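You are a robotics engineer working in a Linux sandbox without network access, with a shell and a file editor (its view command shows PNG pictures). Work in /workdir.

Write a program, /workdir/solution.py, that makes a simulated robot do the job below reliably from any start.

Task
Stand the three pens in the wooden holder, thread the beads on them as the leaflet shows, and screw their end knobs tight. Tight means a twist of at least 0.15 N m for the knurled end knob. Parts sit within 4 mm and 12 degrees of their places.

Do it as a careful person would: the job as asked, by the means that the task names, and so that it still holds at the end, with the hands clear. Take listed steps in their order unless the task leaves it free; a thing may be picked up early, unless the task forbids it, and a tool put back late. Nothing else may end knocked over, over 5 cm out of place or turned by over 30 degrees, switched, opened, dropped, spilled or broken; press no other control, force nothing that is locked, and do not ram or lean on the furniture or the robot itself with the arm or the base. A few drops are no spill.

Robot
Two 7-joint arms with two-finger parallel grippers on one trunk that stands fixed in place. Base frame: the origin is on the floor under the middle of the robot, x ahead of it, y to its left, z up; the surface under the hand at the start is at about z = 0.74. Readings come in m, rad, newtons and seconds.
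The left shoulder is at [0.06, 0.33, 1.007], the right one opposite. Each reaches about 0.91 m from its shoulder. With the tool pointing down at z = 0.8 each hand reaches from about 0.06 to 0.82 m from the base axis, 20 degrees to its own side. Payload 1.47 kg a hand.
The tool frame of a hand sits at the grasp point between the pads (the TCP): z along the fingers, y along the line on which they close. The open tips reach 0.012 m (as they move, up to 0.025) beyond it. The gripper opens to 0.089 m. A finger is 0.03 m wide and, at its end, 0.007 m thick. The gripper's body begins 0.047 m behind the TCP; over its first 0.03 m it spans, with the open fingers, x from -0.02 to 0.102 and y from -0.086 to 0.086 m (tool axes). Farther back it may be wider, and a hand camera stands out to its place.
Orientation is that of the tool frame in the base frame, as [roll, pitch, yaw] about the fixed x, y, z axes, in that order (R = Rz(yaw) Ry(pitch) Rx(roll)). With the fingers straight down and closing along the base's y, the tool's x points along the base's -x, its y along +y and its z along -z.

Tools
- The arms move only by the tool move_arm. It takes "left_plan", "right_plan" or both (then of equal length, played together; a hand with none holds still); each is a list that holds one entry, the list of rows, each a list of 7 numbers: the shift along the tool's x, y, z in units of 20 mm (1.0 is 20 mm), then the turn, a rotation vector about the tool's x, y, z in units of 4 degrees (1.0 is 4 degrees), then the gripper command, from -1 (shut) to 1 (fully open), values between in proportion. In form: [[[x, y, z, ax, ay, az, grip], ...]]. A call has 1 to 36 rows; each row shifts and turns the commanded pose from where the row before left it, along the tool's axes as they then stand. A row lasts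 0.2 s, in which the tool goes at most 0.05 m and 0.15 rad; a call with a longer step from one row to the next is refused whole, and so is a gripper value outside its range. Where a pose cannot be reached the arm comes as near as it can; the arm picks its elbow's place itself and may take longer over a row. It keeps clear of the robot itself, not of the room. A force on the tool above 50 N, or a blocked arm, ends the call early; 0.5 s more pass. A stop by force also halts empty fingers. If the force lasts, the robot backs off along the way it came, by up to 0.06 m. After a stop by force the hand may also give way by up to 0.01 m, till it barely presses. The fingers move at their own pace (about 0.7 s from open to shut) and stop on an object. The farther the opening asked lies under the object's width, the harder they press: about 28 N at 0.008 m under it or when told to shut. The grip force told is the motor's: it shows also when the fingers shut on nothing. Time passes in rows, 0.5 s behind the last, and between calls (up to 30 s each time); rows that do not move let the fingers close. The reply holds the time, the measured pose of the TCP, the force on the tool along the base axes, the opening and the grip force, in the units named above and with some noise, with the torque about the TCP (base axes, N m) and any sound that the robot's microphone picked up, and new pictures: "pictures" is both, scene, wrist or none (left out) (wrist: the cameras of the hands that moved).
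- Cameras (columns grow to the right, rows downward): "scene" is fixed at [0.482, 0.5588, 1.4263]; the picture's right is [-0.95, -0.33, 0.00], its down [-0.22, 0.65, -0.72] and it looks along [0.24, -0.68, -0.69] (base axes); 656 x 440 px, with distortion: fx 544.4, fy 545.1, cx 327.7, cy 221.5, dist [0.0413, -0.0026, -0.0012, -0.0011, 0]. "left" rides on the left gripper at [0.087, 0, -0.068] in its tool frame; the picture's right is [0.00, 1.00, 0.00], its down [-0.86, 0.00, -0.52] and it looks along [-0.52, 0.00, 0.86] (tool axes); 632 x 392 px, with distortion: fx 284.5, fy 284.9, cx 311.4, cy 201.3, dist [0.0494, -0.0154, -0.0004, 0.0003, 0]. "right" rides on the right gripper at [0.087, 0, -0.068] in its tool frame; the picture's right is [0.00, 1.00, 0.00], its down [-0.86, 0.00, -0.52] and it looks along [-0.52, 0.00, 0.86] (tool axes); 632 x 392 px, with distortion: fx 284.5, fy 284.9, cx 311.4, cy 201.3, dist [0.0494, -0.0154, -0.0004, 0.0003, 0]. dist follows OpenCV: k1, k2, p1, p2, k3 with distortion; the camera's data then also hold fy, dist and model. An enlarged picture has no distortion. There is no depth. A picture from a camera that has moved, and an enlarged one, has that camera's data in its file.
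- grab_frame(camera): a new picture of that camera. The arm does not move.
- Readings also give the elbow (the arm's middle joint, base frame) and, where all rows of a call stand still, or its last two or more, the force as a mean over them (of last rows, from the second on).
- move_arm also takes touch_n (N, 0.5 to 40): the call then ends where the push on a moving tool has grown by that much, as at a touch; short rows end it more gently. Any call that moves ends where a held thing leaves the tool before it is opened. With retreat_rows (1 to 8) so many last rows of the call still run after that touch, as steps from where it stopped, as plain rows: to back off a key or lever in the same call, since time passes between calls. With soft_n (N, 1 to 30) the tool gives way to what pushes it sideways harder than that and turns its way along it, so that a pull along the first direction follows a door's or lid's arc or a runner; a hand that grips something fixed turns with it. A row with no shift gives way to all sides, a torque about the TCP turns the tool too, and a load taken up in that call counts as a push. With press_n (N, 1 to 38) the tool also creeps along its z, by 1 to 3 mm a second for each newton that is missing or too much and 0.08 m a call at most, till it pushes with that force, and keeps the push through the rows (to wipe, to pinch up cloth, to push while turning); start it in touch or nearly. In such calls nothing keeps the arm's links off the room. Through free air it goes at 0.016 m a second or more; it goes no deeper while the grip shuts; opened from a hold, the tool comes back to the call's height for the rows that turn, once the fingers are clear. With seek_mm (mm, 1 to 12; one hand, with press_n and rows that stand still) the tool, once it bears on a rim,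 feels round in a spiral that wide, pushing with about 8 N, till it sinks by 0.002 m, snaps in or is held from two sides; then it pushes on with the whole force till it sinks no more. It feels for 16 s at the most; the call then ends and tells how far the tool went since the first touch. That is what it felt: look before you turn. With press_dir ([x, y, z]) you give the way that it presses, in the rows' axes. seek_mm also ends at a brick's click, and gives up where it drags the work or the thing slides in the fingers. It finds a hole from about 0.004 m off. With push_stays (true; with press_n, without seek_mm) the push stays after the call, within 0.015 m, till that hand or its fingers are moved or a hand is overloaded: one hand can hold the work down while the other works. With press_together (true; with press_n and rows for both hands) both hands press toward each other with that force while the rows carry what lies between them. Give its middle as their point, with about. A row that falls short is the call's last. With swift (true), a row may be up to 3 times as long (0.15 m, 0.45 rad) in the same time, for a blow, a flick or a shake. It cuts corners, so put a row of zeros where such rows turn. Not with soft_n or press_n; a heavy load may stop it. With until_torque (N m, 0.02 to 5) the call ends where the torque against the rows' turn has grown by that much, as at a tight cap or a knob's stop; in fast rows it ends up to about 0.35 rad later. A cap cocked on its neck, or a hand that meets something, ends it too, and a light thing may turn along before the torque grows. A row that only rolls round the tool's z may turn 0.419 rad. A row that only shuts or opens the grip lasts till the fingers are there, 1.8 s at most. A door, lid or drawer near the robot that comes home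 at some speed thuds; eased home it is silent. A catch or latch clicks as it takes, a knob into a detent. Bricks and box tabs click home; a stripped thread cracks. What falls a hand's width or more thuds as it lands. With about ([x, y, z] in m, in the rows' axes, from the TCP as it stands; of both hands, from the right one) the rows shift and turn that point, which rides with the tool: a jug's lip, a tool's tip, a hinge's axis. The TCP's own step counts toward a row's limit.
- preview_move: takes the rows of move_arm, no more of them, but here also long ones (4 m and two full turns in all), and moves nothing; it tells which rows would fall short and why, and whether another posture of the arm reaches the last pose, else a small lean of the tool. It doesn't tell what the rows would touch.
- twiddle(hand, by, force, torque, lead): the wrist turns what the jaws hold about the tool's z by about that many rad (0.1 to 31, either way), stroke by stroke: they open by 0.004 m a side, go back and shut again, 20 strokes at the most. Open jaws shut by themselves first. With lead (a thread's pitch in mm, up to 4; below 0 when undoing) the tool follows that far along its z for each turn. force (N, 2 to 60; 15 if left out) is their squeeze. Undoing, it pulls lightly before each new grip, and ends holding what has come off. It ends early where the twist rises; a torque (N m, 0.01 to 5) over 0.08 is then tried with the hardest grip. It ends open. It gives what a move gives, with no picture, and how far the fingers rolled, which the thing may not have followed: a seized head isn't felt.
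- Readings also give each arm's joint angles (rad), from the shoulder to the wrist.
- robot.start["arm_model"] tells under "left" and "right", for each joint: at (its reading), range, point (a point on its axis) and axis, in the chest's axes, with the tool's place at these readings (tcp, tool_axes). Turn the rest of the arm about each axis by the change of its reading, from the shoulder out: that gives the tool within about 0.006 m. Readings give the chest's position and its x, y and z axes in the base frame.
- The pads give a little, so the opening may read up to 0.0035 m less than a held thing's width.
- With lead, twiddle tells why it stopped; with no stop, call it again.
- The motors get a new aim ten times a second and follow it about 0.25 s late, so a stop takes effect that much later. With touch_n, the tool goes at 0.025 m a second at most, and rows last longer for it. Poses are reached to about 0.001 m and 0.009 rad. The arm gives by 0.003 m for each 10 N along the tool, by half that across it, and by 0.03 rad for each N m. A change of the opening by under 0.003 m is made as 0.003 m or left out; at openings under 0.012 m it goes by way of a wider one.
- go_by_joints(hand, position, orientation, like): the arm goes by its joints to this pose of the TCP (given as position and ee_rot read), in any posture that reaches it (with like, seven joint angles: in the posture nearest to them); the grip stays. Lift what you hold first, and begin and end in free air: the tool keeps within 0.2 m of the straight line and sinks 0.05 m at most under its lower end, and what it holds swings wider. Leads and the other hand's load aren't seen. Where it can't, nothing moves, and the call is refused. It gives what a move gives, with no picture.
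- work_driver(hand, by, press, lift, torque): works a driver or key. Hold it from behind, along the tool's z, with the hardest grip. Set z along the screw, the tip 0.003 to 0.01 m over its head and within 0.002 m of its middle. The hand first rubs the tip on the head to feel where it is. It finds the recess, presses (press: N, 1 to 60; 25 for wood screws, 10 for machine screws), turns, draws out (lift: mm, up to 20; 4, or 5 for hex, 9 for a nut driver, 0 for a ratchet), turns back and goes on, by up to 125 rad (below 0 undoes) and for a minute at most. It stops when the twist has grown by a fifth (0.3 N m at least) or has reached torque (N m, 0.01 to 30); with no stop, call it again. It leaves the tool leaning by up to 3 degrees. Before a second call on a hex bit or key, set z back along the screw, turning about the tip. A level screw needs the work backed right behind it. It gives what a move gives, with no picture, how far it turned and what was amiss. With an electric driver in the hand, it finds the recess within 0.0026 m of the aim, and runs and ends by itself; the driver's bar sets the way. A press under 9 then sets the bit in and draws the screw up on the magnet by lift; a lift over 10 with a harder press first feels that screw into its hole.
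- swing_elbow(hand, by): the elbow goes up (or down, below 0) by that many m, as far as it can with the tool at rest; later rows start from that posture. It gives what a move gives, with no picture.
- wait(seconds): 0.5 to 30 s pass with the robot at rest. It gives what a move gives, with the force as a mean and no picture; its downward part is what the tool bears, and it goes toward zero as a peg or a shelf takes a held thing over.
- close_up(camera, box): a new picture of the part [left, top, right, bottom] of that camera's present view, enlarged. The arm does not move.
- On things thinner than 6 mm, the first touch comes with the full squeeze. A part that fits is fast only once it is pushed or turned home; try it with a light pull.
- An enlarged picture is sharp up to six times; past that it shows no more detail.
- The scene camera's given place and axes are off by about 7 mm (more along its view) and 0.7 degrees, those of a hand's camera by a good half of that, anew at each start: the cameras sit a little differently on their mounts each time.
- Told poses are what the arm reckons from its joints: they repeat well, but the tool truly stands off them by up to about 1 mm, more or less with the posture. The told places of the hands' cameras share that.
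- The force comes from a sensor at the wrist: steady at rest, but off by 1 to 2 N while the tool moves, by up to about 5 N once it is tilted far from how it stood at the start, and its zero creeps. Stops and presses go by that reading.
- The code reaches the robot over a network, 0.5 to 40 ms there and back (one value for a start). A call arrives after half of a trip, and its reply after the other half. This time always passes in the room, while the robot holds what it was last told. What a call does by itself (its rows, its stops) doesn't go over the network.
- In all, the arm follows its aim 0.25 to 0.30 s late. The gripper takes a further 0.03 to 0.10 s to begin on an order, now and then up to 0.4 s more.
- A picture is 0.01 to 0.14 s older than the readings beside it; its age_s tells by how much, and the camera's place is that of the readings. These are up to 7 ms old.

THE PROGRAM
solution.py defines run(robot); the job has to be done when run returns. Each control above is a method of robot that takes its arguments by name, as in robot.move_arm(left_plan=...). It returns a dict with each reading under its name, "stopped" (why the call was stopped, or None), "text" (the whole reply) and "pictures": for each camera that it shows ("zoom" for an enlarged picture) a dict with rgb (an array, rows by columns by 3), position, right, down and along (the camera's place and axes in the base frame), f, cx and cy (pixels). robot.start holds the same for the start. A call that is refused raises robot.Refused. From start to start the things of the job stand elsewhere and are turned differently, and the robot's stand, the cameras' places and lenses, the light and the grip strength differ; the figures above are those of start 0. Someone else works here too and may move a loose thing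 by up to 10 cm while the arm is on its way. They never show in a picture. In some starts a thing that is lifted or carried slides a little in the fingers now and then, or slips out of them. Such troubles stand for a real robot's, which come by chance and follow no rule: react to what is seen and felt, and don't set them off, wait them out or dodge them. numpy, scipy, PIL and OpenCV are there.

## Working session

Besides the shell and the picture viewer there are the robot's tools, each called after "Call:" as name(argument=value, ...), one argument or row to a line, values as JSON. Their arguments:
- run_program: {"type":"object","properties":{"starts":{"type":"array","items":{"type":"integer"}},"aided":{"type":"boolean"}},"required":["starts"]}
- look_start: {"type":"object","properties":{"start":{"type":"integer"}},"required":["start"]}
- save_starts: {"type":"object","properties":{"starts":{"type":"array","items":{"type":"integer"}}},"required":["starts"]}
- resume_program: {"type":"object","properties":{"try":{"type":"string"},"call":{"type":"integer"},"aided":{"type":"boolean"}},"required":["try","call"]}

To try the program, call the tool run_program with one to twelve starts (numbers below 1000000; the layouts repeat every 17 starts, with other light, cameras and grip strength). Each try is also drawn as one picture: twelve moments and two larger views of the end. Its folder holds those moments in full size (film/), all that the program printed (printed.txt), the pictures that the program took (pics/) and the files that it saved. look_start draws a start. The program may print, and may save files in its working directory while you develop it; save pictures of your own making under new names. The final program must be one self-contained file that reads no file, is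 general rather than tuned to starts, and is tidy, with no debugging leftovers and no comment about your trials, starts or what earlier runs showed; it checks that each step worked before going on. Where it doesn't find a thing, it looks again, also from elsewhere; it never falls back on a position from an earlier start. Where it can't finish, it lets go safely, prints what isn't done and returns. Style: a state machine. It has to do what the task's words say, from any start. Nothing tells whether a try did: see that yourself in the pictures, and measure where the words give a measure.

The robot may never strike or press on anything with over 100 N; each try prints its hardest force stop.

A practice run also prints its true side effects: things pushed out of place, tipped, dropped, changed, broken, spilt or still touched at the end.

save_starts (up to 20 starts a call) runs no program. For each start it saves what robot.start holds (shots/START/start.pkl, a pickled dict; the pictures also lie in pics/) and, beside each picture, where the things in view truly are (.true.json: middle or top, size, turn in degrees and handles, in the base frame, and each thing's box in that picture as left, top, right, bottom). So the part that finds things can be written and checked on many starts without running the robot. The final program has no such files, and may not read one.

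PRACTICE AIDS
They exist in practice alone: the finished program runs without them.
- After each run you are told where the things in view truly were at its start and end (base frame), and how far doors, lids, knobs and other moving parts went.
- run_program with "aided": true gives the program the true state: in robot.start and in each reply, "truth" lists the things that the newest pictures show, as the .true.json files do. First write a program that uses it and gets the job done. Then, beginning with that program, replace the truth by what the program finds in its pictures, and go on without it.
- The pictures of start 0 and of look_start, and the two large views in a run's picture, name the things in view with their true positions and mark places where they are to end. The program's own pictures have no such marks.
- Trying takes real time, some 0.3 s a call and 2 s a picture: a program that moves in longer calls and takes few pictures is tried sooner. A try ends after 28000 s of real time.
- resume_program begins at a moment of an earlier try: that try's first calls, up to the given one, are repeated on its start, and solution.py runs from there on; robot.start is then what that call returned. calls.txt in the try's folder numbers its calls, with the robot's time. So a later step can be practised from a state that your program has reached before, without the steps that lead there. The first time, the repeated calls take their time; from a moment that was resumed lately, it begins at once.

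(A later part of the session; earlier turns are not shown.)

View /workdir/v/a.png

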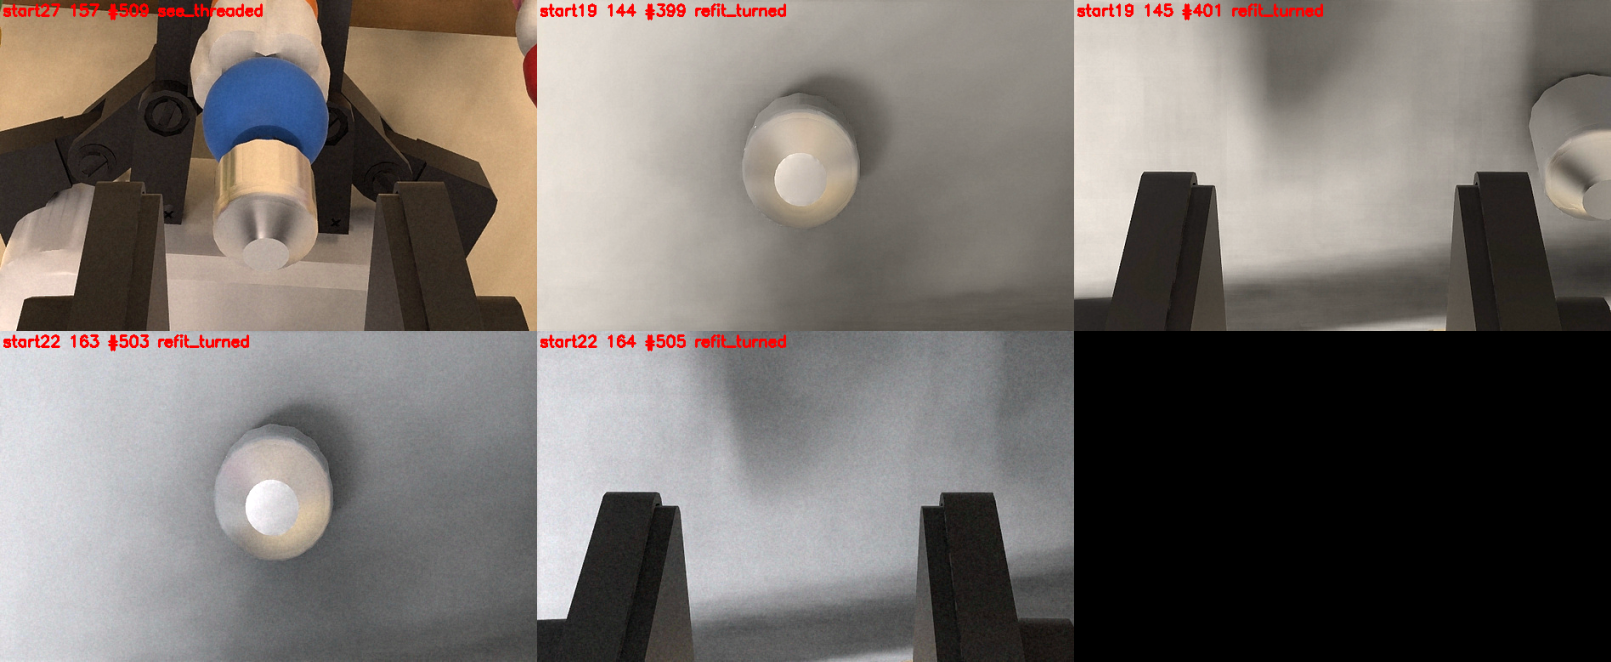

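```bash
cd /workdir && wc -l dev/p*.py && cat dev/p1_geom.py dev/p2_view.py
```

```text
  103 dev/p1_geom.py
  292 dev/p2_view.py
  145 dev/p3_holder.py
  214 dev/p4_parts.py
  236 dev/p5_hand.py
  427 dev/p6_bench.py
  529 dev/p7_job.py
 1946 total
"""Beaded pens: stand three pens in the holder, thread the beads, screw the knobs tight.

All lengths are in metres and all angles in radians, in the robot's base frame.
"""
import itertools

import cv2
import numpy as np
from scipy.optimize import least_squares
from scipy.spatial.transform import Rotation

MM = 0.001
DEG = np.pi / 180
UP = np.array([0.0, 0.0, 1.0])


# ------------------------------------------------------------------ geometry

def unit(v):
    v = np.asarray(v, float)
    return v / np.maximum(np.linalg.norm(v, axis=-1, keepdims=True), 1e-12)


def norm(v):
    return float(np.linalg.norm(v))


def wrap(angle, period=2 * np.pi):
    return (angle + period / 2) % period - period / 2


def heading(yaw):
    return np.array([np.cos(yaw), np.sin(yaw), 0.0])


def bearing(v):
    return float(np.arctan2(v[1], v[0]))


def at_height(point, z):
    return np.array([point[0], point[1], z])


def angle_between(a, b):
    return float(np.arccos(np.clip(unit(a) @ unit(b), -1, 1)))


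def turn(rotvec):
    return cv2.Rodrigues(np.asarray(rotvec, float))[0]


def rotvec(matrix):
    return Rotation.from_matrix(matrix).as_rotvec()


def frame_along(axis, hint=(1.0, 0.0, 0.0)):
    """Axes whose z is `axis` and whose x is as near to `hint` as can be."""
    z = unit(axis)
    y = np.cross(z, hint)
    if norm(y) < 1e-3:
        y = np.cross(z, np.roll(hint, 1))
    y = unit(y)
    return np.column_stack([np.cross(y, z), y, z])


def tool_axes(azimuth, pitch=0.0):
    """Fingers down with the camera towards `azimuth`, then raised that way by `pitch`."""
    return frame_along(-UP, heading(azimuth)) @ turn([0, pitch, 0])


class Pose:
    """A place `p` and axes `R`; a part's z is its own axis."""

    def __init__(self, p, R=np.eye(3)):
        self.p = np.array(p, float)
        self.R = np.array(R, float)

    @property
    def axis(self):
        return self.R[:, 2]

    def __call__(self, local):
        return np.asarray(local, float) @ self.R.T + self.p

    def __mul__(self, other):
        return Pose(self(other.p), self.R @ other.R)

    def inverse(self):
        return Pose(-self.R.T @ self.p, self.R.T)

    def local(self, points):
        return (np.asarray(points, float) - self.p) @ self.R

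    def shifted(self, by):
        return Pose(self.p + by, self.R)

    def nudged(self, x):
        """Moved by x[:3] and turned by x[3:6], both in its own axes."""
        return Pose(self(x[:3]), self.R @ turn(x[3:6]))


def upright(point, yaw=0.0):
    return Pose(point, turn(UP * yaw))


# ------------------------------------------------------------------ pictures

CAMERA_MOUNT = Pose([0.087, 0.0, -0.068], frame_along([-0.517, 0.0, 0.856], [0.0, 1.0, 0.0]))
FINGER_HALF_WIDTH = 0.0165
FINGER_BLOCKS = ((-0.001, 0.010, -0.05, 0.026), (0.0, 0.016, -0.05, 0.006), (0.0, 0.05, -0.06, -0.018))
COLOUR_MIX = np.array([[0.33, 0.34, 0.33], [1.1, -1.1, 0.0], [0.45, 0.45, -0.9]], np.float32)


class View:
    """One picture. `fix` is the camera's true seat relative to its told place; `table` the table's colour."""

    def __init__(self, picture, fix=Pose([0, 0, 0]), mount=CAMERA_MOUNT, table=(100, 90, 70), opening=0.09):
        self.rgb = np.asarray(picture['rgb'])
        self.table = np.asarray(table, np.float32)
        self.opening = opening
        axes = np.column_stack([picture['right'], picture['down'], picture['along']])
        self.told = Pose(picture['position'], Rotation.from_matrix(axes).as_matrix())
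        self.pose = self.told * fix
        self.tool = self.told * mount.inverse()
        self.focal = np.array([picture['f'], picture.get('fy', picture['f'])], float)
        self.centre = np.array([picture['cx'], picture['cy']], float)
        self.dist = np.array(picture.get('dist', np.zeros(5)), float)
        self.size = np.array(self.rgb.shape[1::-1])
        self.floor = 0.12 * float(np.percentile(self.rgb[::4, ::4], 90)) + 2
        self._blurred = {}

    @property
    def eye(self):
        return self.pose.p

    def pixels(self, local):
        depth = np.maximum(local[..., 2], 1e-3)
        x = np.clip(local[..., 0] / depth, -2, 2)
        y = np.clip(local[..., 1] / depth, -2, 2)
        k1, k2, p1, p2, _ = self.dist
        r2 = x * x + y * y
        gain = 1 + k1 * r2 + k2 * r2 * r2
        u = x * gain + 2 * p1 * x * y + p2 * (r2 + 2 * x * x)
        v = y * gain + 2 * p2 * x * y + p1 * (r2 + 2 * y * y)
        return np.stack([u, v], -1) * self.focal + self.centre

    def project(self, points):
        return self.pixels(self.pose.local(points))

    def inside(self, uv, margin=2):
        return np.all((uv >= margin) & (uv <= self.size - 1 - margin), axis=-1)

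    def ray(self, uv):
        uv = np.asarray(uv, float)
        local = np.r_[(uv - self.centre) / self.focal, 1.0]
        for _ in range(8):
            local[:2] += (uv - self.pixels(local)) / self.focal * 0.9
        return unit(self.pose.R @ local)

    def on_level(self, uv, z):
        ray = self.ray(uv)
        return self.eye + ray * (z - self.eye[2]) / ray[2]

    def scale(self, point):
        """Pixels per metre at that point."""
        return self.focal[0] / max(self.pose.local(point)[2], 0.01)

    def blurred(self, blur):
        if blur not in self._blurred:
            self._blurred[blur] = cv2.GaussianBlur(self.rgb.astype(np.float32), (0, 0), blur)
        return self._blurred[blur]

    def tones(self, blur):
        """Log brightness and two log colour ratios."""
        return np.log(self.blurred(blur) + self.floor) @ COLOUR_MIX.T

    def colours(self, points):
        """The colours at those of the points that are in sight."""
        uv = self.project(points)
        return sample(self.blurred(1.1), uv[None])[0][self.inside(uv) & ~behind_fingers(self, points)]

    def tint(self, rgb):
        """The same three tones, counted from those of the table."""
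        floor = 0.04 * self.table.mean()
        return np.log((rgb + floor) / (self.table + floor)) @ COLOUR_MIX.T


def sample(image, uv, border=cv2.BORDER_REPLICATE):
    uv = uv.astype(np.float32)
    return cv2.remap(image, uv[..., 0], uv[..., 1], cv2.INTER_LINEAR, borderMode=border)


def behind_fingers(view, points):
    """Which of the points the hand's own fingers hide."""
    eye, half = view.tool.local(view.eye), view.opening / 2
    rays = view.tool.local(points) - eye
    hidden = np.zeros(rays.shape[:-1], bool)
    for inner, outer, low, high in FINGER_BLOCKS:
        for side in (1, -1):
            a = (np.array([-FINGER_HALF_WIDTH, side * (half + inner), low]) - eye) / (rays + 1e-9)
            b = (np.array([FINGER_HALF_WIDTH, side * (half + outer), high]) - eye) / (rays + 1e-9)
            enter, leave = np.minimum(a, b).max(-1), np.maximum(a, b).min(-1)
            hidden |= (enter < leave) & (enter < 1) & (leave > 0)
    return hidden


class Plan:
    """A picture redrawn as a map of the level plane at height z."""

    def __init__(self, view, z, low, high, step=MM):
        self.view, self.z, self.step = view, z, step
        self.low = np.array(low[:2], float)
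        x, y = np.meshgrid(np.arange(low[0], high[0], step), np.arange(low[1], high[1], step))
        self.points = np.stack([x, y, np.full_like(x, z)], -1)
        self.uv = view.project(self.points)
        self.seen = view.inside(self.uv) & (view.pose.local(self.points)[..., 2] > 0.02)
        self.seen[self.seen] = ~behind_fingers(view, self.points[self.seen])
        blur = max(0.7, 0.4 * step * view.scale(view.on_level(view.size / 2, z)))
        self.tint = view.tint(sample(view.blurred(blur), self.uv))

    def point(self, column_row):
        return np.r_[self.low + np.asarray(column_row) * self.step, self.z]

    def cells(self, points):
        return (np.asarray(points)[..., :2] - self.low) / self.step

    def covered(self, points):
        """The cells that a body with these corner points hides."""
        eye = self.view.eye
        return polygon(self.seen.shape, self.cells(eye + (points - eye) * (self.z - eye[2]) / (points - eye)[:, 2:])) > 0

    def edges(self):
        """The cells in which something other than a bare surface shows."""
        tint = cv2.GaussianBlur(self.tint, (0, 0), 0.8)
        slope = np.sqrt((cv2.Sobel(tint, cv2.CV_32F, 1, 0) ** 2 + cv2.Sobel(tint, cv2.CV_32F, 0, 1) ** 2).sum(-1)) / 8
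        return (slope > 0.045) & self.seen

    def at(self, cell_map, points):
        return sample(cell_map.astype(np.float32), self.cells(points)[None], cv2.BORDER_CONSTANT)[0]


def polygon(shape, cells):
    mask = np.zeros(shape, np.float32)
    cv2.fillConvexPoly(mask, cv2.convexHull(np.round(cells * 8).astype(np.int32)), 1.0, cv2.LINE_8, 3)
    return mask


# ------------------------------------------------------------------ outlines
# An outline is a list of edges in a part's own axes. An edge is (name, points, tangents).

def line(name, a, b, count):
    a, b = np.array(a, float), np.array(b, float)
    share = (np.arange(count)[:, None] + 0.5) / count
    return name, a + share * (b - a), np.tile(unit(b - a), (count, 1))


def ring(name, radius, z, count, start=0.0, span=2 * np.pi):
    a = start + span * (np.arange(count) + 0.5) / count
    points = np.column_stack([radius * np.cos(a), radius * np.sin(a), np.full(count, z)])
    return name, points, np.column_stack([-np.sin(a), np.cos(a), np.zeros(count)])


def only(edge, keep):
    return edge[0], edge[1][keep], edge[2][keep]


def moved(edge, pose):
    return edge[0], pose(edge[1]), edge[2] @ pose.R.T


def flanks(name, radius, z0, z1, eye, count):
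    """The two sides of a cylinder as seen from `eye`."""
    swing = np.arccos(min(radius / max(norm(eye[:2]), 1e-6), 1.0))
    sides = [radius * heading(bearing(eye) + sign * swing) for sign in (1, -1)]
    return [line(name, sides[0] + UP * z0, sides[0] + UP * z1, count),
            line(name, sides[1] + UP * z1, sides[1] + UP * z0, count)]


def hexagon(flats, z=0.0):
    return np.array([flats / np.sqrt(3) * heading((30 + 60 * k) * DEG) + UP * z for k in range(6)])


class Trace:
    """A part's outline as it falls in one view."""

    def __init__(self, view, outline, pose, hidden=None):
        edges = [e for e in outline(pose.local(view.eye)) if len(e[1])]
        self.view = view
        names = np.concatenate([[e[0]] * len(e[1]) for e in edges])
        local = np.vstack([e[1] for e in edges])
        tangents = np.vstack([e[2] for e in edges])
        uv = view.project(pose(local))
        along = unit(view.project(pose(local + 0.1 * MM * tangents)) - uv)
        keep = view.inside(uv, 4)
        if hidden is not None:
            keep &= ~hidden(view, pose(local))
        self.names, self.local, self.uv, self.along = names[keep], local[keep], uv[keep], along[keep]
        self.across = self.along[:, ::-1] * [1, -1]

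    def slopes(self, pose):
        """How each point's pixel moves with the six ways of nudging the pose."""
        return np.stack([(self.view.project(pose.nudged(step)(self.local)) - self.uv) / 1e-5
                         for step in 1e-5 * np.eye(6)], -1)

    def edges(self, reach, blur):
        """For each point the nearby edge: its offset in pixels and its strength."""
        offsets = np.arange(-reach - 1, reach + 1.01, 0.5)
        lines = self.uv[:, None] + offsets[:, None] * self.across[:, None]
        image = self.view.blurred(blur)
        profile = np.mean([sample(image, lines + shift * blur * self.along[:, None])
                           for shift in (-3, -1.5, 0, 1.5, 3)], 0)
        profile = (profile / (profile.mean(1, keepdims=True) + self.view.floor)) @ COLOUR_MIX.T
        strength = np.linalg.norm(profile[:, 2:] - profile[:, :-2], axis=-1) * blur
        offsets = offsets[1:-1]
        left, mid, right = strength[:, :-2], strength[:, 1:-1], strength[:, 2:]
        worth = (mid > left) * (mid >= right) * mid / (mid + 0.03)
        worth = worth * np.exp(-0.5 * (offsets[1:-1] / (0.8 * reach)) ** 2)
        rows, best = np.arange(len(mid)), worth.argmax(1)
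        a, b, c = left[rows, best], mid[rows, best], right[rows, best]
        fine = np.clip(0.25 * (a - c) / np.minimum(a - 2 * b + c, -1e-9), -0.5, 0.5)
        return offsets[1:-1][best] + fine, b * (worth[rows, best] > 0)

    def match_map(self, reach, shrink):
        """How well the outline matches for each shift of it in the picture."""
        tones = cv2.resize(self.view.tones(0.6 + 0.5 * shrink), None, fx=1 / shrink, fy=1 / shrink,
                           interpolation=cv2.INTER_AREA)
        gx, gy = cv2.Sobel(tones, cv2.CV_32F, 1, 0) / 8, cv2.Sobel(tones, cv2.CV_32F, 0, 1) / 8
        xx, yy, xy = (gx * gx).sum(-1), (gy * gy).sum(-1), (gx * gy).sum(-1)
        damp = xx + yy + 2 * np.median(xx + yy) + 1e-5
        n = int(np.ceil(reach / shrink))
        cos2, sin2 = np.pad((xx - yy) / damp, n + 1), np.pad(2 * xy / damp, n + 1)
        total = np.zeros((2 * n + 1, 2 * n + 1), np.float32)
        cells = np.round((self.uv + 0.5) / shrink - 0.5).astype(int) + 1
        for (u, v), (a, b) in zip(cells, self.across):
            window = np.s_[v:v + 2 * n + 1, u:u + 2 * n + 1]
            total += np.float32(a * a - b * b) * cos2[window] + np.float32(2 * a * b) * sin2[window]
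        return total / max(len(cells), 1), (np.arange(2 * n + 1) - n) * shrink


def search(view, outline, pose, spread, reach, hidden=None):
    """Slide the outline over the picture by up to `reach`; gives the best pose and its match."""
    trace = Trace(view, outline, pose, hidden)
    if len(trace.uv) < 8:
        return pose, 0.0
    pixels = reach * view.scale(pose(trace.local.mean(0)))
    total, shifts = trace.match_map(pixels, int(np.clip(round(view.scale(pose.p) * 0.15 * MM), 1, 3)))
    total -= 0.03 * (shifts[:, None] ** 2 + shifts ** 2) / pixels ** 2
    row, column = np.unravel_index(total.argmax(), total.shape)
    slopes = trace.slopes(pose).reshape(-1, 6) * spread
    wanted = np.tile([shifts[column], shifts[row]], len(trace.uv))
    step = np.linalg.solve(slopes.T @ slopes + len(wanted) * 0.3 * np.eye(6), slopes.T @ wanted)
    return pose.nudged(step * spread), float(total.max())


class Fit:
    """A part's pose refined on the edges in one or more views.

    `spread` is how far the pose may be from `prior` in each of its six ways, and `support` the
    share of each named edge that was found where the fitted outline has it.
    """

    def __init__(self, views, outline, pose, spread, hidden=None, prior=None, reaches=(7, 4, 3, 2)):
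        prior = prior or pose
        spread = np.asarray(spread, float)
        self.pose, self.support, self.share, self.count = pose, {}, 0.0, 0
        for reach in reaches:
            rows, offsets, weights, names = [], [], [], []
            for view in views:
                trace = Trace(view, outline, self.pose, hidden)
                if len(trace.uv):
                    offset, strength = trace.edges(reach, 1.5 if reach > 4 else 1.1)
                    rows.append(np.einsum('ni,nij->nj', trace.across, trace.slopes(self.pose)))
                    offsets.append(offset)
                    weights.append(strength ** 2 / (strength ** 2 + 0.02 ** 2))
                    names.append(trace.names)
            if not rows:
                return
            rows, offsets = np.vstack(rows) * spread, np.concatenate(offsets)
            weights, names = np.concatenate(weights), np.concatenate(names)
            drift = self.pose.inverse() * prior
            pull = np.r_[drift.p, rotvec(drift.R)] / spread
            step = np.zeros(6)
            for width in (reach, 0.5 * reach, 0.3 * reach, 0.3 * reach, 0.3 * reach):
                w = weights / (1 + ((offsets - rows @ step) / width) ** 2) ** 2
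                step = np.linalg.solve(rows.T @ (rows * w[:, None]) + np.eye(6), rows.T @ (offsets * w) + pull)
            self.pose = self.pose.nudged(step * spread)
        good = np.exp(-0.5 * (offsets - rows @ step) ** 2) * np.minimum(weights / 0.4, 1)
        self.count = len(good)
        self.support = {str(name): float(good[names == name].mean()) for name in set(names)}
        self.share = float(good.mean())


def spread(x, y, z, tilt, spin):
    """How unsure a pose is: millimetres along its axes, degrees of tilt and of spin."""
    return np.array([x * MM, y * MM, z * MM, tilt * DEG, tilt * DEG, spin * DEG])
```

```bash
cd /workdir && cat dev/p3_holder.py
```

```text
# ------------------------------------------------------------------ the holder
# Its pose is the middle of its top, with x along the row of holes.

TABLE = 0.74
HOLDER_SIZE = np.array([170, 75, 42]) * MM
HOLDER_TOP = TABLE + HOLDER_SIZE[2]
HOLES = {k: np.array([k * 56 * MM, 0.0, -1.2 * MM]) for k in (-1, 0, 1)}
DESK = np.array([0.28, -0.62]), np.array([0.95, 0.55])      # where things are looked for

TINTS = {'table': (0.0, 0.0), 'wood': (0.19, 0.28), 'grey': (-0.1, -0.21), 'white': (-0.06, -0.15),
         'pink': (0.5, -0.14), 'teal': (-1.2, -0.62), 'purple': (0.34, -0.67), 'red': (1.1, 0.26),
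         'orange': (0.52, 0.81), 'yellow': (0.12, 1.15), 'green': (-0.7, 0.17), 'blue': (-0.62, -0.82)}


def likeness(tint, colour):
    """From 0 to 1: how much these tints look like that colour, in light or in shade."""
    wanted = np.array(TINTS[colour], np.float32)
    size = norm(wanted)
    stronger = tint[..., 1:] @ wanted / size - size
    aside = tint[..., 1:] @ wanted[::-1].dot([[1, 0], [0, -1]]).astype(np.float32) / size
    like = np.exp(-0.5 * (stronger / (0.03 + 0.3 * size)) ** 2 - 0.5 * (aside / (0.04 + 0.11 * size)) ** 2)
    return (like * (tint[..., 0] > (-0.7 if colour == 'white' else -1.7))).astype(np.float32)


def hole_outline(eye):
    corners = hexagon(12.4 * MM)
    return [line('hole', 0.85 * corners[i - 1] + 0.15 * corners[i], 0.15 * corners[i - 1] + 0.85 * corners[i], 4)
            for i in range(6)]


def holder_outline(eye):
    x, y, _ = HOLDER_SIZE / 2
    edges = []
    for sign in (1, -1):
        edges.append(line('side', [sign * (8 * MM - x), sign * y, 0], [sign * (x - 8 * MM), sign * y, 0], 30))
        edges.append(line('end', [sign * x, sign * (y - 8 * MM), 0], [sign * x, sign * (8 * MM - y), 0], 20))
    return edges


def holder_corners(holder, grow=0.0, z=0.0):
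    x, y, _ = HOLDER_SIZE / 2 + grow
    return holder([[x, y, z], [-x, y, z], [-x, -y, z], [x, -y, z]])


def holder_shift(a, b):
    return np.abs(holder_corners(a) - holder_corners(b)).max()


def wood_ends_at(view, holder):
    """Whether there is wood just inside each edge of the top that shows, and none just beyond it."""
    eye = holder.local(view.eye)
    for _, points, tangents in holder_outline(eye):
        out = np.cross(UP, tangents[0]) * np.sign(np.cross(UP, tangents[0]) @ points[0])
        beyond = [(6 * MM, False)] if (eye - points[0]) @ out < 0 else []
        for offset, wanted in [(-5 * MM, True)] + beyond:
            colours = view.colours(holder(points + offset * out))
            if len(colours) > 5 and ((likeness(view.tint(colours), 'wood') > 0.25).mean() > 0.3) != wanted:
                return False
    return True


def settle_holder(view, holder, reaches):
    """How well the edges of the holder's top are found near that pose, and the pose that fits them."""
    fit = Fit([view], holder_outline, holder, spread(5, 5, 0.3, 0.05, 4), behind_fingers, reaches=reaches)
    support = min(fit.support.get('side', 0), fit.support.get('end', 0)) * (fit.count > 33)
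    return support, upright(at_height(fit.pose.p, HOLDER_TOP), bearing(fit.pose.R[:, 0]))


def fit_holder(view, holder, reach=8 * MM, turns=(0,), slides=(0,)):
    """The holder's pose from the edges of its top, or None if it is not about there."""
    best = 0.45, None
    for degrees, slide in itertools.product(turns, slides):
        pose, _ = search(view, holder_outline, holder * upright([slide, 0, 0], degrees * DEG),
                         spread(8, 8, 0.01, 0.01, 0.1), reach, behind_fingers)
        support, pose = settle_holder(view, pose, (10, 7, 4, 3, 2))
        if support > best[0] and wood_ends_at(view, pose):
            best = support, pose
    return best[1]


def follow_holder(view, holder):
    """The holder's pose if it is about where it was, else wherever the picture shows it, or None."""
    support, pose = max((settle_holder(view, holder, (first, 3, 2)) for first in (3, 6)), key=lambda pair: pair[0])
    if support > 0.55 and holder_shift(pose, holder) < 3.5 * MM:
        return pose
    return fit_holder(view, holder, 15 * MM, (0, 8, -8, 16, -16)) or spot_holder(view)


def spot_holder(view):
    """The holder's pose from the patch of wood colour, or None."""
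    plan = Plan(view, HOLDER_TOP, *DESK, step=2 * MM)
    wood = (likeness(plan.tint, 'wood') > 0.25) & plan.seen
    vote = np.where(wood, 1.0, -0.6 * plan.seen).astype(np.float32)
    rough = plan.point(np.unravel_index(cv2.blur(vote, (35, 35)).argmax(), vote.shape)[::-1])
    shift = (view.eye - rough) * HOLDER_SIZE[2] / (view.eye[2] - TABLE)
    best = 0.0, None
    for yaw in np.arange(0, 180, 3) * DEG:
        top = holder_corners(upright([0, 0, 0], yaw))
        shape = polygon((141, 141), np.vstack([top, top + shift])[:, :2] / plan.step + 70)
        score = cv2.filter2D(vote, -1, shape, borderType=cv2.BORDER_CONSTANT) / shape.sum()
        if score.max() > best[0]:
            best = score.max(), upright(plan.point(np.unravel_index(score.argmax(), score.shape)[::-1]), yaw)
    return fit_holder(view, best[1], 15 * MM, (0, 7, -7), (0, 0.022, -0.022)) if best[0] > 0.25 else None


def sight_holes(view, holder):
    """The pixel of each empty hole that this view shows."""
    found = {}
    for k, hole in HOLES.items():
        pose, match = search(view, hole_outline, holder * Pose(hole), spread(9, 9, 0.01, 0.01, 0.01), 20 * MM,
                             behind_fingers)
        fit = Fit([view], hole_outline, pose, spread(2, 2, 15, 0.01, 5), behind_fingers, reaches=(4, 3, 2))
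        if fit.share > 0.7 and fit.count == 24:
            found[k] = view.project(fit.pose.p)
    return found


def calibrate(views, holder):
    """How the camera sits on its mount, the holder's pose, and the miss that is left (m)."""
    sightings = [(view, HOLES[k], uv) for view in views for k, uv in sight_holes(view, holder).items()]
    if len(sightings) < 7:
        return None
    unsure = np.r_[spread(4, 4, 6, 0.5, 0.5), spread(20, 20, 0.7, 0.05, 10)]

    def unpack(x):
        return Pose([0, 0, 0]).nudged((x * unsure)[:6]), holder.nudged((x * unsure)[6:])

    def misses(x):
        fix, pose = unpack(x)
        return np.concatenate([(view.pixels((view.told * fix).local(pose(hole))) - uv) / view.scale(pose.p)
                               for view, hole, uv in sightings])

    best = least_squares(lambda x: np.r_[misses(x) / (0.25 * MM), 0.7 * x], np.zeros(12), loss='soft_l1').x
    return (*unpack(best), float(np.percentile(np.abs(misses(best)), 80)))


def lettering(view, holder, side):
    """How much print there is on the long face at that side (1 or -1) of the holder."""
    x, z = np.meshgrid(np.arange(-60, 60, 0.5) * MM, np.arange(-34, -8, 0.5) * MM)
    face = holder(np.stack([x, np.full_like(x, side * HOLDER_SIZE[1] / 2), z], -1))
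    tone = view.tint(sample(view.blurred(1.1), view.project(face)))[..., 0]
    ink = cv2.morphologyEx(cv2.GaussianBlur(tone, (0, 0), 1), cv2.MORPH_BLACKHAT, np.ones((1, 13), np.uint8))
    return float(np.percentile(ink, 95))
```

```bash
cd /workdir && cat dev/p4_parts.py
```

```text
# ------------------------------------------------------------------ beads and knobs
# Their pose is their middle, with z along the bore.

BEAD_COLOURS = ('white', 'pink', 'red', 'orange', 'yellow', 'green', 'blue')
PART_HEIGHT = 16 * MM
TRAY_FLOOR = TABLE + 4 * MM
PETAL_CENTRE = 0.517        # a petal is a circle around this share of the flower's radius


class Turned:
    """The outline of a bead or knob, from its profile (radius, z) and the rings on it, in mm."""

    def __init__(self, profile, rings, petals=0):
        profile = np.array(profile, float) * MM
        self.rings, self.petals = rings, petals
        self.radius = profile[:, 0].max()
        steps = np.linspace(0, len(profile) - 1, 25)
        radius, z = (np.interp(steps, np.arange(len(profile)), column)[:, None] for column in profile.T)
        a = np.arange(180) * 2 * DEG
        if petals:
            off = wrap(a, 2 * np.pi / petals)
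            radius = radius * (PETAL_CENTRE * np.cos(off) + np.sqrt((1 - PETAL_CENTRE) ** 2 - (PETAL_CENTRE * np.sin(off)) ** 2))
        self.surface = np.stack([radius * np.cos(a), radius * np.sin(a), z + 0 * a], -1).reshape(-1, 3)

    def __call__(self, eye):
        edges = [self.silhouette(eye)]
        for name, radius, z, widest in self.rings:
            if angle_between(eye - UP * z * MM, UP * z) < widest * DEG:
                edges.append(ring(name, radius * MM, z * MM, 20))
        return edges

    def silhouette(self, eye, sectors=100):
        seen = self.surface @ frame_along(eye)
        flat = seen[:, :2] / (norm(eye) - seen[:, 2:])
        sector = (np.arctan2(flat[:, 1], flat[:, 0]) / (2 * np.pi) * sectors + sectors).astype(int) % sectors
        order = np.lexsort((np.linalg.norm(flat, axis=1), sector))
        rim = self.surface[order[np.r_[np.diff(sector[order]) > 0, True]]]
        return 'rim', rim[::2], unit(np.roll(rim, -1, 0) - np.roll(rim, 1, 0))[::2]

    def standing(self):
        return [turn(UP * yaw) for yaw in (np.arange(6) * 12 * DEG if self.petals else [0.0])]

    def toppled(self):
        """Every other way in which it may have come to rest."""
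        tilts = {ROUND: (30, 50, 70, 90), FLOWER: (90,), KNOB: (90, 135, 180)}[self]
        return [frame_along(heading(yaw) * np.sin(tilt * DEG) + UP * np.cos(tilt * DEG), UP) @ spin
                for tilt in tilts for yaw in np.arange(16 if tilt < 180 else 1) * 22.5 * DEG
                for spin in self.standing()[::3]]


def both_ends(*rings):
    return [(name, radius, end * z, widest) for end in (1, -1) for name, radius, z, widest in rings]


BORE = both_ends(('mouth', 3.35, 8.0, 70), ('bore', 2.12, 6.85, 40))
ROUND = Turned([(9.5 * np.cos(a), 9.5 * np.sin(a)) for a in np.linspace(-1, 1, 25)],
               BORE + both_ends(('flat', 5.27, 8.0, 70)))
FLOWER = Turned([(7.75, -8), (11.13, -6), (11.6, -3), (11.94, 0), (11.6, 3), (11.13, 6), (7.75, 8)], BORE, petals=5)
KNOB = Turned([(6.3, -8), (6.9, -7.4), (6.9, 2.85), (6.7, 4.05), (2.96, 8)],
              [('flat', 2.96, 8, 70), ('shoulder', 6.7, 4.05, 45)])


def peaks(score, least, apart, count=5):
    """The (row, column) of the highest tops of a map."""
    tops = np.argwhere((score >= cv2.dilate(score, np.ones((apart, apart), np.uint8))) & (score > least))
    return sorted(tops, key=lambda top: -score[tuple(top)])[:count]


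def colour_spots(view, colour):
    """Where there are patches of that colour of about a bead's size."""
    plan = Plan(view, TRAY_FLOOR + 10 * MM, *DESK, step=2 * MM)
    r = np.hypot(*np.mgrid[-11:12, -11:12]) * plan.step
    disc, around = r < 8.5 * MM, (r > 16 * MM) & (r < 22 * MM)
    kernel = (disc / disc.sum() - 2 * around / around.sum()).astype(np.float32)
    score = cv2.filter2D(likeness(plan.tint, colour) * plan.seen, -1, kernel)
    return [plan.point(top[::-1]) for top in peaks(score, 0.15, 11)]


def outline_spots(view, shape, orientations):
    """Where in an enlarged picture the shape's outline matches."""
    z = TRAY_FLOOR + PART_HEIGHT / 2
    middle = view.on_level(view.size / 2, z)
    shrink = int(np.clip(round(view.scale(middle) * 0.4 * MM), 1, 3))
    maps = [Trace(view, shape, Pose(middle, axes)).match_map(view.size[0] / 2, shrink) for axes in orientations]
    shifts = maps[0][1]
    tops = peaks(np.max([total for total, _ in maps], 0), 0.22, int(view.scale(middle) * 16 * MM / shrink))
    return [view.on_level(view.size / 2 + shifts[top[::-1]], z) for top in tops]


def fit_resting(view, shape, point, orientations, reach=7 * MM):
    """The best fit of a shape that rests near that point in one of these orientations."""
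    starts = [search(view, shape, Pose(point, axes), spread(5, 5, 5, 0.01, 0.01), reach, behind_fingers)
              for axes in orientations]
    starts.sort(key=lambda start: -start[1])
    tilt = 1.0 if orientations[0][2, 2] > 0.99 else 10.0
    fits = [Fit([view], shape, Pose(view.on_level(view.project(pose.p), point[2]), pose.R),
                spread(3, 3, 3, tilt, 10 if shape.petals else 0.01), behind_fingers) for pose, _ in starts[:4]]
    return max(fits, key=lambda fit: fit.share * (fit.count > 25))


def colour_at(view, point):
    """The name of the colour of the bead at that point."""
    facing = Pose(point, frame_along(view.eye - point))
    points = np.vstack([ring('', radius * MM, 0.0, 16)[1] for radius in (4, 5.5, 7)])
    tint = np.median(view.tint(sample(view.blurred(1.1), view.project(facing(points))[None])[0]), 0)
    likes = {colour: float(likeness(tint, colour)) for colour in BEAD_COLOURS}
    print('      tint', tint, max(likes, key=likes.get), round(max(likes.values()), 2))  #DBG
    return max(likes, key=likes.get) if max(likes.values()) > 0.001 else None


def identify(view, shape, point):
    """The pose of the part near that point if it has that shape, be it standing or toppled."""
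    rivals = (KNOB, ROUND) if shape is KNOB else (ROUND, FLOWER)
    fits = [(rival, fit_resting(view, rival, point, rival.standing())) for rival in rivals]
    if max(fit.share for _, fit in fits) < 0.75:
        fits += [(rival, fit_resting(view, rival, point, rival.toppled())) for rival in rivals]
    best, fit = max(fits, key=lambda pair: pair[1].share)
    print('   candidate', point, [round(f.share, 2) for _, f in fits], fit.pose.p, fit.pose.axis)  #DBG
    return fit.pose if best is shape and fit.share > 0.55 else None


# ------------------------------------------------------------------ pens
# A pen's pose is its tip, with z towards the rod and two corners of the barrel along y.

PEN_COLOURS = ('pink', 'teal', 'purple')        # left to right, seen from the holder's lettered side
BARREL = 13 * MM, 82 * MM
COLLAR_TOP = 86 * MM
PEN_LENGTH = 140 * MM
PEN_SEATED = TABLE + 6 * MM         # height of the tip in the holder
ON_RIM = HOLDER_TOP - PEN_SEATED - BARREL[0]      # how much higher it is with the barrel on the hole's rim
PEN_ON_RAILS = TABLE + 18 * MM      # height of its axis


def pen_outline(eye):
    corners = hexagon(12 * MM)
    facing = [np.dot(eye - corners[i], corners[i] + corners[i - 1]) > 0 for i in range(6)]
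    edges = flanks('rod', 1.5 * MM, COLLAR_TOP + 8 * MM, PEN_LENGTH - 2 * MM, eye, 7)
    for i in range(6):
        if facing[i] != facing[(i + 1) % 6]:
            edges.append(line('barrel', corners[i] + UP * (BARREL[0] + 2 * MM), corners[i] + UP * BARREL[1], 20))
        if facing[i]:
            for z, shrink in ((BARREL[0] - MM, 0.85), (BARREL[1], 1.0)):
                edges.append(line('end', shrink * corners[i - 1] + UP * z, shrink * corners[i] + UP * z, 3))
    if eye[2] > COLLAR_TOP + 10 * MM:
        edges.append(ring('collar', 5.6 * MM, COLLAR_TOP, 12))
    for side in (1, -1):
        across = heading(bearing(eye) + side * np.pi / 2)
        edges.append(line('cone', across * 0.6 * MM, across * 4.4 * MM + UP * 10 * MM, 5))
    return edges


def pen_spots(view, colour):
    """Middle and direction of each barrel-sized patch of that colour."""
    plan = Plan(view, PEN_ON_RAILS, *DESK, step=2 * MM)
    like = np.sqrt(likeness(plan.tint, colour)) * plan.seen
    rows, columns = np.mgrid[-26:27, -26:27] * plan.step
    yaws, scores = np.arange(0, 180, 4) * DEG, []
    for yaw in yaws:
        along = np.abs(columns * np.cos(yaw) + rows * np.sin(yaw))
        across = np.abs(rows * np.cos(yaw) - columns * np.sin(yaw))
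        inside = (along < 35 * MM) & (across < 6.5 * MM)
        around = (along < 48 * MM) & (across < 20 * MM) & ((along > 38 * MM) | (across > 10 * MM))
        scores.append(cv2.filter2D(like, -1, (inside / inside.sum() - 2 * around / around.sum()).astype(np.float32)))
    return [(plan.point(top[::-1]), yaws[np.argmax(scores, 0)[tuple(top)]])
            for top in peaks(np.max(scores, 0), 0.25, 25, 3)]


def lying_pen(middle, yaw):
    return Pose(middle - heading(yaw) * np.mean(BARREL), frame_along(heading(yaw), UP))


def fit_lying_pen(view, pen):
    pose, _ = search(view, pen_outline, pen, spread(0.01, 6, 6, 0.01, 0.01), 8 * MM, behind_fingers)
    return Fit([view], pen_outline, pose, [6 * MM, 4 * MM, 4 * MM, 4 * DEG, 1.5 * DEG, 2 * DEG], behind_fingers,
               reaches=(10, 7, 4, 3, 2))


def end_for_end(pen):
    return lying_pen(pen([0, 0, np.mean(BARREL)]), bearing(-pen.axis))


def rod_contrast(view, pen):
    """How clearly a thin line shows where this pose has the rod."""
    across, along = np.meshgrid(np.arange(-7, 7.1, 0.5) * MM, np.arange(COLLAR_TOP + 5 * MM, PEN_LENGTH, 2 * MM))
    points = pen(along[..., None] * UP) + across[..., None] * unit(np.cross(pen.axis, view.eye - pen.p))
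    uv = view.project(points)
    seen = (view.inside(uv) & ~behind_fingers(view, points)).all(1)
    if seen.sum() < 5:
        return 0.0
    tone = sample(view.tones(0.8)[..., 0], uv[seen])
    return float(np.abs(np.median(2 * tone[:, 10:-10] - tone[:, 5:-15] - tone[:, 15:-5], 0)).max())


def pen_colour(view, pen):
    """Which pen's colour the barrel has."""
    points = pen(np.outer(np.linspace(0.02, 0.075, 12), UP))
    tint = np.median(view.tint(sample(view.blurred(1.1), view.project(points)[None])[0]), 0)
    return min(PEN_COLOURS, key=lambda colour: norm(tint[1:] - TINTS[colour]))


def fit_standing_pen(view, pen):
    def hidden(view, points):
        return behind_fingers(view, points) | (points[:, 2] < HOLDER_TOP + 2 * MM)

    pose, _ = search(view, pen_outline, pen, spread(3, 3, 3, 0.01, 0.01), 5 * MM, hidden)
    return Fit([view], pen_outline, pose, spread(1.5, 1.5, 4, 1, 4), hidden, prior=pen)


def rod_outline(eye, length):
    """The top `length` of a rod, in axes at its top."""
    edges = [ring('top', 0.85 * MM, 0.0, 12), ring('edge', 1.5 * MM, -0.7 * MM, 10, bearing(eye) + np.pi / 2, np.pi)]
    return edges + flanks('rod', 1.5 * MM, -length, -1.5 * MM, eye, 10)
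```

```bash
cd /workdir && cat dev/p5_hand.py
```

```text
# ------------------------------------------------------------------ a hand

FULL_OPENING = 0.0889
FINGERTIP = 0.024       # how far the nearly shut fingers reach past the TCP
MAX_ROWS = 36
ARM_LENGTH = 0.649      # shoulder to wrist, stretched
WRIST_BACK = 0.247      # from the TCP back to the wrist, along the tool
WRIST_ASIDE = 0.076     # and across the tool
CAMERA_BLOCK = (0.0, 0.104, -1, 0.028, -0.1, -0.047)
BODY_BLOCK = (-0.055, 0.055, -1, 0.055, -0.26, -0.083)


class Trouble(Exception):
    """A step did not go as planned; the state machine looks again and starts it anew."""


class Hand:
    """One arm with its gripper and camera."""

    def __init__(self, robot, name):
        self.robot, self.name = robot, name
        self.side = 1 if name == 'left' else -1
        start = robot.start
        chest = Pose(start['chest position'], np.transpose(start['chest axes']))
        self.shoulder = chest(start['arm_model'][name]['point'][0])
        self.reading = start
        self.aim = self.pose
        self.opening = FULL_OPENING
        self.held = None                # pose of the held thing in the tool's axes
        self.unsure = False             # it has slid so that this pose is not known
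        self.fix = Pose([0, 0, 0])
        self.blank = View(start['pictures'][name])
        self.table = self.blank.table
        self.mount_samples = []
        self.view_of(start['pictures'][name])

    # readings

    def read(self, what):
        return self.reading[f'{self.name}_{what}']

    @property
    def pose(self):
        return Pose(self.read('position'), Rotation.from_euler('xyz', self.read('ee_rot')).as_matrix())

    @property
    def width(self):
        return self.read('grip_width')

    @property
    def holding(self):
        return self.opening == 0 and self.width > 8 * MM

    def call(self, control, **arguments):
        try:
            self.reading = getattr(self.robot, control)(**arguments)
        except self.robot.Refused as refusal:
            raise Trouble(f'{control} was refused: {refusal}')
        return self.reading['stopped']

    # camera

    @property
    def mount(self):
        return CAMERA_MOUNT.nudged(np.median(self.mount_samples, 0))

    @property
    def camera(self):
        return self.pose * self.mount * self.fix

    def view_of(self, picture):
        if len(self.mount_samples) < 25:
            seen = (self.pose * CAMERA_MOUNT).inverse() * View(picture).told
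            self.mount_samples.append(np.r_[seen.p, rotvec(seen.R)])
        return View(picture, self.fix, self.mount, self.table, self.width)

    def look(self, point=None, span=None):
        """A picture; with `point`, enlarged so that it is about `span` high around that point."""
        if point is None:
            return self.view_of(self.robot.grab_frame(camera=self.name)['pictures'][self.name])
        local = self.camera.local(point)
        size = self.blank.size
        zoom = np.clip(size[1] * max(local[2], 0.02) / (self.blank.focal[1] * span), 1.05, 6)
        half = np.round(size / zoom / 2)
        middle = np.clip(np.round(self.blank.pixels(local)), half, size - half)
        box = [int(v) for v in np.r_[middle - half, middle + half]]
        return self.view_of(self.robot.close_up(camera=self.name, box=box)['pictures']['zoom'])

    def viewpoint(self, point, azimuth, distance, right=0.0, down=-0.3, pitch=0.0):
        """A tool pose in reach that shows `point` at that distance and that place in the picture."""
        for more in np.arange(0, 56, 5) * DEG:
            axes = tool_axes(azimuth, pitch + more)
            pose = Pose(point - axes @ CAMERA_MOUNT(np.array([right, down, 1.0]) * distance), axes)
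            if self.can_reach(pose):
                return pose
        return None

    # reach

    def stretch(self, pose):
        """The length of arm that this pose needs."""
        to_shoulder = pose.local(self.shoulder) + [0, 0, WRIST_BACK]
        return float(np.hypot(to_shoulder[2], norm(to_shoulder[:2]) - WRIST_ASIDE))

    def outward(self, point):
        return bearing(point - self.shoulder)

    def twist(self, pose):
        """How far the camera's side is turned from the way that the arm points."""
        return wrap(bearing(np.cross(pose.R[:, 1], -UP)) - self.outward(pose([0, 0, -WRIST_BACK / 2])))

    def azimuth(self, pose):
        """The camera's side, counted so that the last joint never passes its end."""
        return self.outward(pose([0, 0, -WRIST_BACK / 2])) + self.twist(pose)

    def can_reach(self, pose, spare=8 * MM):
        return 0.24 < self.stretch(pose) < ARM_LENGTH - spare and abs(self.twist(pose)) < 140 * DEG

    def raised(self, pose, z):
        """The pose at that height or above, drawn in as far as the arm's length asks."""
        if pose.p[2] >= z:
            return pose
        pose = Pose(at_height(pose.p, z), pose.R)
        while self.stretch(pose) > ARM_LENGTH - 3 * MM:
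            pose = pose.shifted(-2 * MM * heading(self.outward(pose([0, 0, -WRIST_BACK]))))
        return pose

    def clearance(self, pose, points, opening=None):
        """The least distance between the hand at that pose and the points (x, y, z, radius)."""
        half = (self.opening if opening is None else opening) / 2
        blocks = [(-FINGER_HALF_WIDTH, FINGER_HALF_WIDTH, half + inner, half + outer, low, high)
                  for inner, outer, low, high in FINGER_BLOCKS]
        blocks += [(-0.022, 0.022, -1, half + 0.045, -0.085, -0.047), CAMERA_BLOCK, BODY_BLOCK]
        if self.holding:
            blocks.append((-0.012, 0.012, -1, 0.012, 0.0, 0.03))
        local = pose.local(points[:, :3])[:, None]
        local[..., 1] = np.abs(local[..., 1])
        blocks = np.array(blocks)
        outside = np.maximum(np.maximum(blocks[:, ::2] - local, local - blocks[:, 1::2]), 0)
        return float((np.linalg.norm(outside, axis=-1) - points[:, 3:]).min())

    # motion

    def path(self, stops, step):
        """Poses from the present aim through the stops, one for each row."""
        poses = [self.aim]
        for end in stops:
            start = poses[-1]
            a0, a1 = self.azimuth(start), self.azimuth(end)
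            lean0, lean1 = turn(-UP * a0) @ start.R, turn(-UP * a1) @ end.R
            lean = rotvec(lean0.T @ lean1)
            count = max(1, int(np.ceil(max(norm(end.p - start.p) / step, np.hypot(a1 - a0, norm(lean)) / 0.12))))
            poses += [Pose(start.p + t * (end.p - start.p), turn(UP * (a0 + t * (a1 - a0))) @ lean0 @ turn(t * lean))
                      for t in np.arange(1, count + 1) / count]
        return poses

    def send(self, steps, **options):
        grip = float(np.clip(2 * self.opening / FULL_OPENING - 1, -1, 1))
        rows = [[float(v) for v in np.r_[step.p / 0.02, rotvec(step.R) / (4 * DEG), grip]] for step in steps]
        return self.call('move_arm', **{f'{self.name}_plan': [rows]}, **options)

    def move(self, *stops, step=0.03, settle=1, **options):
        """Go through the poses; gives the reason if the move was stopped on the way."""
        poses = self.path(stops, step)
        poses += poses[-1:] * settle
        for first in range(0, len(poses) - 1, MAX_ROWS):
            batch = poses[first:first + MAX_ROWS + 1]
            stopped = self.send([a.inverse() * b for a, b in zip(batch, batch[1:])], **options)
            error = batch[-1].inverse() * self.pose
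            astray = 'press_n' not in options and (norm(error.p) > 6 * MM or norm(rotvec(error.R)) > 3 * DEG)
            if stopped or astray:
                self.aim = self.pose
                return stopped or 'the pose is out of reach'
            self.aim = batch[-1]
        if 'press_n' in options:
            self.aim = self.pose
        elif 'touch_n' not in options:
            self.aim = self.aim.nudged(0.3 * np.r_[error.p, rotvec(error.R)])
        return None

    def go(self, *stops, **options):
        """A move that has to arrive."""
        stopped = self.move(*stops, **options)
        if stopped:
            raise Trouble(f'{self.name} arm: {stopped}')

    def roll(self, angle, push=0.0, **options):
        """Push on a little and turn clockwise about the tool's axis; gives the turn and why it ended early."""
        if abs(angle) < DEG:
            return 0.0, None
        before = self.azimuth(self.aim)
        count = int(np.ceil(abs(angle) / 0.41))
        stopped = self.send([Pose(UP * push)] + [upright([0, 0, 0], angle / count)] * count, **options)
        self.aim = self.pose if stopped else self.aim * upright(UP * push, angle)
        return before - self.azimuth(self.aim), stopped

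    def lift_elbow(self, limit=0.39):
        """Swing the elbow back up once it has strayed out to the side or in to the trunk."""
        if not 0.12 < self.read('elbow')[1] * self.side < limit:
            was = self.read('elbow')  #DBG
            self.call('swing_elbow', hand=self.name, by=0.15)
            print('   elbow', self.name, was, self.read('elbow'), (self.pose.p - self.aim.p) / MM)  #DBG
            self.aim = self.pose

    def unwind(self):
        """With the upper arm upright, turn its two joints back, so that the elbow can later lean forward."""
        self.lift_elbow(0.375)
        joints = list(self.read('joint angles'))
        if abs(joints[0]) > 0.9:
            joints[:3] = 0.0, joints[1] * np.cos(joints[0]), wrap(joints[0] + joints[2])
            self.swing_to(self.pose, joints)

    def swing_to(self, pose, joints):
        """Go to the pose by the joints, in the posture nearest to these; tells whether there was a way."""
        was = self.read('joint angles')  #DBG
        try:
            self.call('go_by_joints', hand=self.name, position=pose.p.tolist(), like=[float(angle) for angle in joints],
                      orientation=Rotation.from_matrix(pose.R).as_euler('xyz').tolist())
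        except Trouble:
            print('   swing refused', self.name, was)  #DBG
            return False
        print('   swing', self.name, np.round(was, 1), np.round(self.read('joint angles'), 1), self.read('elbow'), (self.pose.p - pose.p) / MM)  #DBG
        self.aim = self.pose
        return norm(self.aim.p - pose.p) < 0.01

    def grip(self, opening):
        self.opening = opening
        self.send([Pose([0, 0, 0])])

    def back_off(self, distance):
        self.go(self.aim * Pose([0, 0, -distance]), step=0.012)

    def rise(self, z):
        self.go(self.raised(self.aim, z), step=0.012)
```

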